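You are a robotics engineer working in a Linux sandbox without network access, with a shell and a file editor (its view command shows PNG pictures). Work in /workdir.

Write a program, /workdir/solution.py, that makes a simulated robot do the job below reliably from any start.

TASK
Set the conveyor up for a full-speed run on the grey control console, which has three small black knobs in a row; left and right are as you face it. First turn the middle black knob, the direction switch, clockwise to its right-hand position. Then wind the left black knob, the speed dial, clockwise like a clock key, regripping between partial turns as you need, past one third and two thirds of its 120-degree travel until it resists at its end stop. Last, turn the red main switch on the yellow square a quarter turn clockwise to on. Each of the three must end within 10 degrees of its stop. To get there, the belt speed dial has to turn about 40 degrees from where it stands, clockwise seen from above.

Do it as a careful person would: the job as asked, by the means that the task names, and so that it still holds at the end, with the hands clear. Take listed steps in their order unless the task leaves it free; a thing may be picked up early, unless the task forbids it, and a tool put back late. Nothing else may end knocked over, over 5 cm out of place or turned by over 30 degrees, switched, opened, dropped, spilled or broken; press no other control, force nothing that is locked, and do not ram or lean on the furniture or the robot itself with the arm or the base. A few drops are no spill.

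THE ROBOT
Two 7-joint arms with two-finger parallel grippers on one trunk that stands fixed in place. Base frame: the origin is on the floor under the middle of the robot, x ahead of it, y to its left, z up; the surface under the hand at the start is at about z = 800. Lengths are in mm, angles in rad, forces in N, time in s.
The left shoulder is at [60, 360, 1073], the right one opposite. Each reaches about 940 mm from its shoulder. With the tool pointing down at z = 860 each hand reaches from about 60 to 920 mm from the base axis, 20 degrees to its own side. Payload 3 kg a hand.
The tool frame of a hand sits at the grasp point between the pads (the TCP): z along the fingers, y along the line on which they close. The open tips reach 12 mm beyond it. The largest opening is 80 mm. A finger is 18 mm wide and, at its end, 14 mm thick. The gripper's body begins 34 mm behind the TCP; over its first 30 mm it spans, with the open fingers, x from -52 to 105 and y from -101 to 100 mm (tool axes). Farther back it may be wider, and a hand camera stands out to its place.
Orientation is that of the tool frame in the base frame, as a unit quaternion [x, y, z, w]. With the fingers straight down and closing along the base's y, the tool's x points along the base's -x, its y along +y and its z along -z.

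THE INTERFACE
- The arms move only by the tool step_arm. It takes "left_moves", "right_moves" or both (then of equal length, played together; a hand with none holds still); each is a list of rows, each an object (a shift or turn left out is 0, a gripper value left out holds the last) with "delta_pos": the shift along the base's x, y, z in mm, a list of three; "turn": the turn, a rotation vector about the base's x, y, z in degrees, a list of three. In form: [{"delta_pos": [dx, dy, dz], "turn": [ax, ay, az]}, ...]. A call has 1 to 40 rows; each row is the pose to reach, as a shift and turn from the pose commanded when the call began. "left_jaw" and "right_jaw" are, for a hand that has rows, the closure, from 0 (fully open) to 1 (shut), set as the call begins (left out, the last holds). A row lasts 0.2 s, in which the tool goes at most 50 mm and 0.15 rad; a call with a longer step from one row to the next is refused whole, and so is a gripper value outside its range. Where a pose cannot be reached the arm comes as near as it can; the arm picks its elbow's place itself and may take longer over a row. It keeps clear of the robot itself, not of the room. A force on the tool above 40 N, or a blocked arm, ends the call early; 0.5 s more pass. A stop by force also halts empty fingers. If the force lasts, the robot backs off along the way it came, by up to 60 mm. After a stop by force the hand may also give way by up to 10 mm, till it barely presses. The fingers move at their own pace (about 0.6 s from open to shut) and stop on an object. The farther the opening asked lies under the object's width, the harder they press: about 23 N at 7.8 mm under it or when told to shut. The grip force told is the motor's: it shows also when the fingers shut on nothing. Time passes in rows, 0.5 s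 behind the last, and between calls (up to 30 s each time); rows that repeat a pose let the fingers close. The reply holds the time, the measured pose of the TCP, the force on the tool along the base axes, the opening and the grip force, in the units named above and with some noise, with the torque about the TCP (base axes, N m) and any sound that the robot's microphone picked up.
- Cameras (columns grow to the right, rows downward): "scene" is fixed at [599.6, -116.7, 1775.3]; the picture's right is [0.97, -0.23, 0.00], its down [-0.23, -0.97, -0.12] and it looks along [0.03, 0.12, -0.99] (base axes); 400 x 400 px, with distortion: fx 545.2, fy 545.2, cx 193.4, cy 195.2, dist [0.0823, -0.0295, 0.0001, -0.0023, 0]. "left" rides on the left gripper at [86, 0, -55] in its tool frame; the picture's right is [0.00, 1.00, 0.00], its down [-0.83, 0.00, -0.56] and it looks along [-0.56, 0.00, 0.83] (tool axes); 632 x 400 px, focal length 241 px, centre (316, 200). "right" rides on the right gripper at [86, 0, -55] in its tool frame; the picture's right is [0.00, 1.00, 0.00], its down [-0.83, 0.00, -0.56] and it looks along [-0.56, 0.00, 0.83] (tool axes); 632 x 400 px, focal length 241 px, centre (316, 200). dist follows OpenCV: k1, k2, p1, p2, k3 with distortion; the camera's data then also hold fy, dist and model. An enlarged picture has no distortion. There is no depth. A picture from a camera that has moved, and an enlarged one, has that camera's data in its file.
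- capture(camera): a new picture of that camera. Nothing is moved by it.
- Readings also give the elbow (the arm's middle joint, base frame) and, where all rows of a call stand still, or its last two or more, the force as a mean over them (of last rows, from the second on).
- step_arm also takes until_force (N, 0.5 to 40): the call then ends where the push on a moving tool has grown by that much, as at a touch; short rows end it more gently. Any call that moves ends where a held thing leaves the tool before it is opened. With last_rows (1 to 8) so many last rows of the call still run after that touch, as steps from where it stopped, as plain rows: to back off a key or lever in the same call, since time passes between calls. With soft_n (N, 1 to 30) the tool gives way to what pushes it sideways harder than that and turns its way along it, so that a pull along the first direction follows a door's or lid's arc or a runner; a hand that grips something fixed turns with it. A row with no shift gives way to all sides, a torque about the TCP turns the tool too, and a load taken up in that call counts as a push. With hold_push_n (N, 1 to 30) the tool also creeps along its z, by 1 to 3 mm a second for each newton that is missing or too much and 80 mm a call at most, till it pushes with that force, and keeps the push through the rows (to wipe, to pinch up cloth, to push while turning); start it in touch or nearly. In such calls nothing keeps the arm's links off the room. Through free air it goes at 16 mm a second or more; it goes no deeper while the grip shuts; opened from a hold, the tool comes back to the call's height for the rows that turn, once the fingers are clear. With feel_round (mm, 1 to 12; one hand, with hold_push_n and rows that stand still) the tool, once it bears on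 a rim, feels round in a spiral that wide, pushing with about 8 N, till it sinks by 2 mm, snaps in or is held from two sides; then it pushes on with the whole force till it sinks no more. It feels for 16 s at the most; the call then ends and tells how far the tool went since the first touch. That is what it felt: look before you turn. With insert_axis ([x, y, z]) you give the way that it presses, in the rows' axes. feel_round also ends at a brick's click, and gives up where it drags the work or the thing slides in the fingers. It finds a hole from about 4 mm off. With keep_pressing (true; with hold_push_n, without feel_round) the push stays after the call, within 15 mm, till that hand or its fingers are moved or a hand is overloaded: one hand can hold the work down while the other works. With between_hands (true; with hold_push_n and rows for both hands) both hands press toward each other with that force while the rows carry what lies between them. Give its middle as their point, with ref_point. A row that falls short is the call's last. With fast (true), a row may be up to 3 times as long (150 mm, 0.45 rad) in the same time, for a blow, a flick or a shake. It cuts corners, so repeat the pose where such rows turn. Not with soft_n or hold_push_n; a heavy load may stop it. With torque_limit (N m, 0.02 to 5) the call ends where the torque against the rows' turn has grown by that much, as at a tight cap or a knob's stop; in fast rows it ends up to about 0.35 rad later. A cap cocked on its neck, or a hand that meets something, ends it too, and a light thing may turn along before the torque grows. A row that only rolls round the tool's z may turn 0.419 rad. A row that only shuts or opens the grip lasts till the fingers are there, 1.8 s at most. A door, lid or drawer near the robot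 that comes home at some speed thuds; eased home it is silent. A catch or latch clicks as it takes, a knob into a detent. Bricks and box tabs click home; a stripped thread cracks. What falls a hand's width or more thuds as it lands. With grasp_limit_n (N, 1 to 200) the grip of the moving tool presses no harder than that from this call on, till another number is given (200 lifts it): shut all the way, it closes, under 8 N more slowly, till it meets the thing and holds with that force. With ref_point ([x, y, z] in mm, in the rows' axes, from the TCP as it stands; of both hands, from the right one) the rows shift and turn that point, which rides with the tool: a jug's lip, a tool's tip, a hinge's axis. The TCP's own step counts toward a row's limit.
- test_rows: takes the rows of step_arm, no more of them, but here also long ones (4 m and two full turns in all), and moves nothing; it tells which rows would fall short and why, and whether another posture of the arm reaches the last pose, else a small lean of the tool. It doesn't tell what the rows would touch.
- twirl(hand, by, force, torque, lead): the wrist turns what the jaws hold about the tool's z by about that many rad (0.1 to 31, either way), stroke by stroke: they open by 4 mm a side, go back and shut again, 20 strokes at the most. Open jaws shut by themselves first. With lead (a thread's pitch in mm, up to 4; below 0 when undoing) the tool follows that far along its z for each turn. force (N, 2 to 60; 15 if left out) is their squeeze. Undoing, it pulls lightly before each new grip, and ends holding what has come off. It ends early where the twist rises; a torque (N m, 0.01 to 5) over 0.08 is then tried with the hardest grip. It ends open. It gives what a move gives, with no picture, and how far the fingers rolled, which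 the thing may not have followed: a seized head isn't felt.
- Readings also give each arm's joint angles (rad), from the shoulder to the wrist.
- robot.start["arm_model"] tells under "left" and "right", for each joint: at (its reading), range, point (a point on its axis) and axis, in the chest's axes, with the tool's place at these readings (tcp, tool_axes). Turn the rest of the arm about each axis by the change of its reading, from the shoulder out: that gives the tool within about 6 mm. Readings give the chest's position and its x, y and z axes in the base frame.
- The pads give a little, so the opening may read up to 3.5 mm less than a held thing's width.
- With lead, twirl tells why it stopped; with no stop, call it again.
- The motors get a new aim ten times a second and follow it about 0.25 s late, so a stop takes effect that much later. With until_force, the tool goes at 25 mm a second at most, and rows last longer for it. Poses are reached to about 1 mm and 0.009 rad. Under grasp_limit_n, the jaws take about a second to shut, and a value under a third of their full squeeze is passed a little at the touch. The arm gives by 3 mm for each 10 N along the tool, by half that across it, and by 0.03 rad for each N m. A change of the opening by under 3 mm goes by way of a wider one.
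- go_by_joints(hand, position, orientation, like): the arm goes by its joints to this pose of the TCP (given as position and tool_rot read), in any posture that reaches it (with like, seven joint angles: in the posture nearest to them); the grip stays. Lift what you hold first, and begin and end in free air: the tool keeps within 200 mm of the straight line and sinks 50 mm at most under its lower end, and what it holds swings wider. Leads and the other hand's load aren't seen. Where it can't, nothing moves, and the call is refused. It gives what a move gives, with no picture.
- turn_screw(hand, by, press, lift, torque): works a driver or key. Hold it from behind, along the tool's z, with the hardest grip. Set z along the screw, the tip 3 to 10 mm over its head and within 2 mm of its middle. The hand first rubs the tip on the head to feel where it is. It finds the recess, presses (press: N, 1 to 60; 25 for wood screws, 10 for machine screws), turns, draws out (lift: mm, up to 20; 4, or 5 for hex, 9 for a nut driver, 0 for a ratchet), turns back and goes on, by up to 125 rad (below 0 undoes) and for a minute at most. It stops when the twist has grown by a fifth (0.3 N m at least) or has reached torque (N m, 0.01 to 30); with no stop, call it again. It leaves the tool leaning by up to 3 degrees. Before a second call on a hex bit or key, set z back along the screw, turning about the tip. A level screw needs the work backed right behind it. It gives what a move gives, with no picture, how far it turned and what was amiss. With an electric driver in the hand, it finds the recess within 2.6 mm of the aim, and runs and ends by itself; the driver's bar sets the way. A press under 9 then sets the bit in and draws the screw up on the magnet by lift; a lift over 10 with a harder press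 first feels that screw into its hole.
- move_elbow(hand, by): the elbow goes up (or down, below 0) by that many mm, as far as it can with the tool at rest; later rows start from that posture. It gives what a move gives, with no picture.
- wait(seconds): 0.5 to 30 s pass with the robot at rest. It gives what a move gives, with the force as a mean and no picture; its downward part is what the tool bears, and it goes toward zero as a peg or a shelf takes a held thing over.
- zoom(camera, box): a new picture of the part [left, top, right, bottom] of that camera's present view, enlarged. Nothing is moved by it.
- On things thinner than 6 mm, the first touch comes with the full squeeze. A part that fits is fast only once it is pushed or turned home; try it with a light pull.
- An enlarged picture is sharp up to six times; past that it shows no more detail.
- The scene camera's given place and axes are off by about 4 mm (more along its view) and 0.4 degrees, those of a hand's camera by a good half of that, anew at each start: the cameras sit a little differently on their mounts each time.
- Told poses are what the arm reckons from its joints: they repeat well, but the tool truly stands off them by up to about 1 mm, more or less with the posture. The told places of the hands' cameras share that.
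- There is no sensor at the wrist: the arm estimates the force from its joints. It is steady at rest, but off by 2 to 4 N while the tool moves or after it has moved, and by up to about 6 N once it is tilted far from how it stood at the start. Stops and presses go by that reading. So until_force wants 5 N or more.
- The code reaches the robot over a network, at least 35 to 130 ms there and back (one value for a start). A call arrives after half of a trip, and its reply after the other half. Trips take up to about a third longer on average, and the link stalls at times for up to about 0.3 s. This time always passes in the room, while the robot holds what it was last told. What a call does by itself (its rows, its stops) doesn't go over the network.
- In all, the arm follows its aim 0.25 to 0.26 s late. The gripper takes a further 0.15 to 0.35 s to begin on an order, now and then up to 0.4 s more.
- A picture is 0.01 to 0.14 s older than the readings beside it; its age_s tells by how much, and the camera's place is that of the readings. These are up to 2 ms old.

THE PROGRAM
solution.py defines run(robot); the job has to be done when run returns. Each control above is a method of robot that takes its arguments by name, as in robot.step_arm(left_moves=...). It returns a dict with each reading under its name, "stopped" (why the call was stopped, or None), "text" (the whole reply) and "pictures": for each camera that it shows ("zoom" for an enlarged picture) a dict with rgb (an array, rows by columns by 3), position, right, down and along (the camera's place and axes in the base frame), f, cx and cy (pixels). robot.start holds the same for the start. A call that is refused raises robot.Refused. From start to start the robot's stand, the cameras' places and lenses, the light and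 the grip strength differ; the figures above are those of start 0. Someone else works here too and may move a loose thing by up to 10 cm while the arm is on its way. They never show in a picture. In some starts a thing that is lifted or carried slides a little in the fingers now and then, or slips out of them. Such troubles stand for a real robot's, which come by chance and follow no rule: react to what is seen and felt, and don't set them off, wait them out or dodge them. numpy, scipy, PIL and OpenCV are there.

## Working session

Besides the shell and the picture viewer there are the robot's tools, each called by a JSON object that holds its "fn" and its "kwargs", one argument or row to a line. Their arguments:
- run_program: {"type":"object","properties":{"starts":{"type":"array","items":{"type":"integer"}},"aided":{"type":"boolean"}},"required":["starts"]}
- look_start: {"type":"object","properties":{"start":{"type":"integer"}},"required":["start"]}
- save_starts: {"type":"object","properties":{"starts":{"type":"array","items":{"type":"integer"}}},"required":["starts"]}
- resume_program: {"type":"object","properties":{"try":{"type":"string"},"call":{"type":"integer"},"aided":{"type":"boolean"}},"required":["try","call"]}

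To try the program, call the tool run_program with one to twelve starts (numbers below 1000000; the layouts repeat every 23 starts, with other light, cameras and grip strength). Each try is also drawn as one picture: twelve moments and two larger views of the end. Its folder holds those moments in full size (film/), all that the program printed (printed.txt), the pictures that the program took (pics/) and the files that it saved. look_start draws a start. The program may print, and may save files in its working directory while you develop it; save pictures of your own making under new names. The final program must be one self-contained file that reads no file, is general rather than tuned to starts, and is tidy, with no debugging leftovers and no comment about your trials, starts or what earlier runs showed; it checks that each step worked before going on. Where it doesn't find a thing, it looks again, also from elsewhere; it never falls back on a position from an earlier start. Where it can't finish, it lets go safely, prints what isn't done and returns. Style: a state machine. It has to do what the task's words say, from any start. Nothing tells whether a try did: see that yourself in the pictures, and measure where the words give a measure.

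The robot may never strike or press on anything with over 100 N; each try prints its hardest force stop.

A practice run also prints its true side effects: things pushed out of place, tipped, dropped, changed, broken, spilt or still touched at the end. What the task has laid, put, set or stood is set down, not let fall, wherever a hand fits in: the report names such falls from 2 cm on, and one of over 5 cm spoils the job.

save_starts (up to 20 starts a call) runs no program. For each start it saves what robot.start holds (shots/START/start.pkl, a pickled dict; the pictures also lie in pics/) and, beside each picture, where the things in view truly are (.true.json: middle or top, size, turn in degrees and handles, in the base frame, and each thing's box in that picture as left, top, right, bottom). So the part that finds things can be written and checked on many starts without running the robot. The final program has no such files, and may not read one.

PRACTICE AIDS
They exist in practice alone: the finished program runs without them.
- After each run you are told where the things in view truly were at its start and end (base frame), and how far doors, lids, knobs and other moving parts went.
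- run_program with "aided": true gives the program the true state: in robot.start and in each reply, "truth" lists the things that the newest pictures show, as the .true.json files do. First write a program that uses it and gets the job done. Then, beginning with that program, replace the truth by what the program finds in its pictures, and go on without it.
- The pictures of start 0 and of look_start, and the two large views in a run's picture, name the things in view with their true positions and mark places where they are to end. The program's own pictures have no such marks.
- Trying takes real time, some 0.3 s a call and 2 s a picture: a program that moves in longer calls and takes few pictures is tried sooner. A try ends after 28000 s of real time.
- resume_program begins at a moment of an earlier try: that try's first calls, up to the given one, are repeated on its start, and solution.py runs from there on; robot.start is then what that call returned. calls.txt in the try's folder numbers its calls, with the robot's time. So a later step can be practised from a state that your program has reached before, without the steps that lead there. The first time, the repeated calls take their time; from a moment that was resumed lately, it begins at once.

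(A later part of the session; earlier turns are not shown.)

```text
truly, at the start (base frame, mm): belt direction switch middle [685.0, -125.0, 880.0], turned to -30.0 degrees (shut -30.0, open 30.0); belt speed dial middle [685.0, -50.0, 880.0], turned to -60.0 degrees (shut -60.0, open 60.0); main switch middle [685.0, 25.0, 879.0], turned to 0.0 degrees (shut 0.0, open 90.0); eject button middle [600.0, -265.0, 877.0], slid to -0.0 (shut 0.0, open 3.0); counter zero button middle [600.0, -315.0, 877.0], slid to -0.0 (shut 0.0, open 3.0); shuttle home button middle [600.0, -215.0, 877.0], slid to -0.0 (shut 0.0, open 3.0); rear shuttle send button middle [600.0, -165.0, 877.0], slid to -0.0 (shut 0.0, open 3.0); emergency stop middle [685.0, -290.0, 900.0], slid to 0.0 (shut 0.0, open 8.0); front shuttle send button middle [600.0, -115.0, 877.0], slid to -0.0 (shut 0.0, open 3.0); scratched circuit board middle [475.0, -230.0, 801.0], turned -96.0 degrees; light dial middle [685.0, -200.0, 880.0], turned to 60.0 degrees (shut -60.0, open 60.0); fuse carrier middle [762.0, -270.0, 946.0], turned -90.0 degrees; inspect button middle [600.0, -65.0, 877.0], slid to -0.0 (shut 0.0, open 3.0); belt start button middle [600.0, 35.0, 877.0], slid to -0.0 (shut 0.0, open 3.0); belt stop button middle [600.0, -15.0, 877.0], slid to -0.0 (shut 0.0, open 3.0); front fixture plate middle [740.0, 449.0, 1000.0], slid to 0.0 (shut 0.0, open 932.0)
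truly, at the end (base frame, mm): belt direction switch middle [685.0, -125.0, 880.0], turned to 30.0 degrees (shut -30.0, open 30.0); belt speed dial middle [685.0, -50.0, 880.0], turned to 60.0 degrees (shut -60.0, open 60.0); main switch middle [685.0, 25.0, 879.0], turned to 90.0 degrees (shut 0.0, open 90.0); counter zero button middle [600.0, -315.0, 877.0], slid to -0.0 (shut 0.0, open 3.0); eject button middle [600.0, -265.0, 877.0], slid to -0.0 (shut 0.0, open 3.0); shuttle home button middle [600.0, -215.0, 877.0], slid to -0.0 (shut 0.0, open 3.0); front fixture plate middle [740.0, 449.0, 1000.0], slid to 0.0 (shut 0.0, open 932.0); scratched circuit board middle [475.0, -230.0, 801.0], turned -96.0 degrees; emergency stop middle [685.0, -290.0, 900.0], slid to 0.0 (shut 0.0, open 8.0); rear shuttle send button middle [600.0, -165.0, 877.0], slid to -0.0 (shut 0.0, open 3.0); fuse carrier middle [762.0, -270.0, 946.0], turned -90.0 degrees; front shuttle send button middle [600.0, -115.0, 877.0], slid to -0.0 (shut 0.0, open 3.0); light dial middle [685.0, -200.0, 880.0], turned to 60.0 degrees (shut -60.0, open 60.0)
truly, parts that move: belt direction switch turns from -30 (shut) to 30 (open) degrees: -30 at the start, -30 to 30 on the way, 30 at the end; belt speed dial turns from -60 (shut) to 60 (open) degrees: -60 at the start, -60 to 60 on the way, 60 at the end; main switch turns from 0 (shut) to 90 (open) degrees: 0 at the start, 0 to 90 on the way, 90 at the end; eject button slides from 0 (shut) to 3 (open) mm: -0 at the start, -0 to -0 on the way, -0 at the end; counter zero button slides from 0 (shut) to 3 (open) mm: -0 at the start, -0 to -0 on the way, -0 at the end; shuttle home button slides from 0 (shut) to 3 (open) mm: -0 at the start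, -0 to -0 on the way, -0 at the end; rear shuttle send button slides from 0 (shut) to 3 (open) mm: -0 at the start, -0 to -0 on the way, -0 at the end; emergency stop slides from 0 (shut) to 8 (open) mm: 0 at the start, 0 to 0 on the way, 0 at the end
Pointers: direction switch -31 of 30, speed dial -61 of 60, main switch -5 of 90
The direction switch resists at its stop.
Pointers: direction switch 30 of 30, speed dial -61 of 60, main switch -2 of 90
The speed dial resists at its stop.
Pointers: direction switch 32 of 30, speed dial 62 of 60, main switch 0 of 90
Pointers: direction switch 32 of 30, speed dial 59 of 60, main switch -1 of 90
The main switch resists at its stop.
Pointers: direction switch 31 of 30, speed dial 59 of 60, main switch 91 of 90
Done: direction switch, speed dial and main switch are at their stops.
```

```bash
cd /workdir && cmp solution.py runs/013_start468022/solution.py && cmp solution.py runs/012_start101/solution.py && echo same; grep -nE "open\(|truth|pickle|inject" solution.py; grep -l -i "setback\|not seen\|Not done" runs/012_*/printed.txt runs/013_*/printed.txt; wc -l solution.py
```

```text
same
571 solution.py
```

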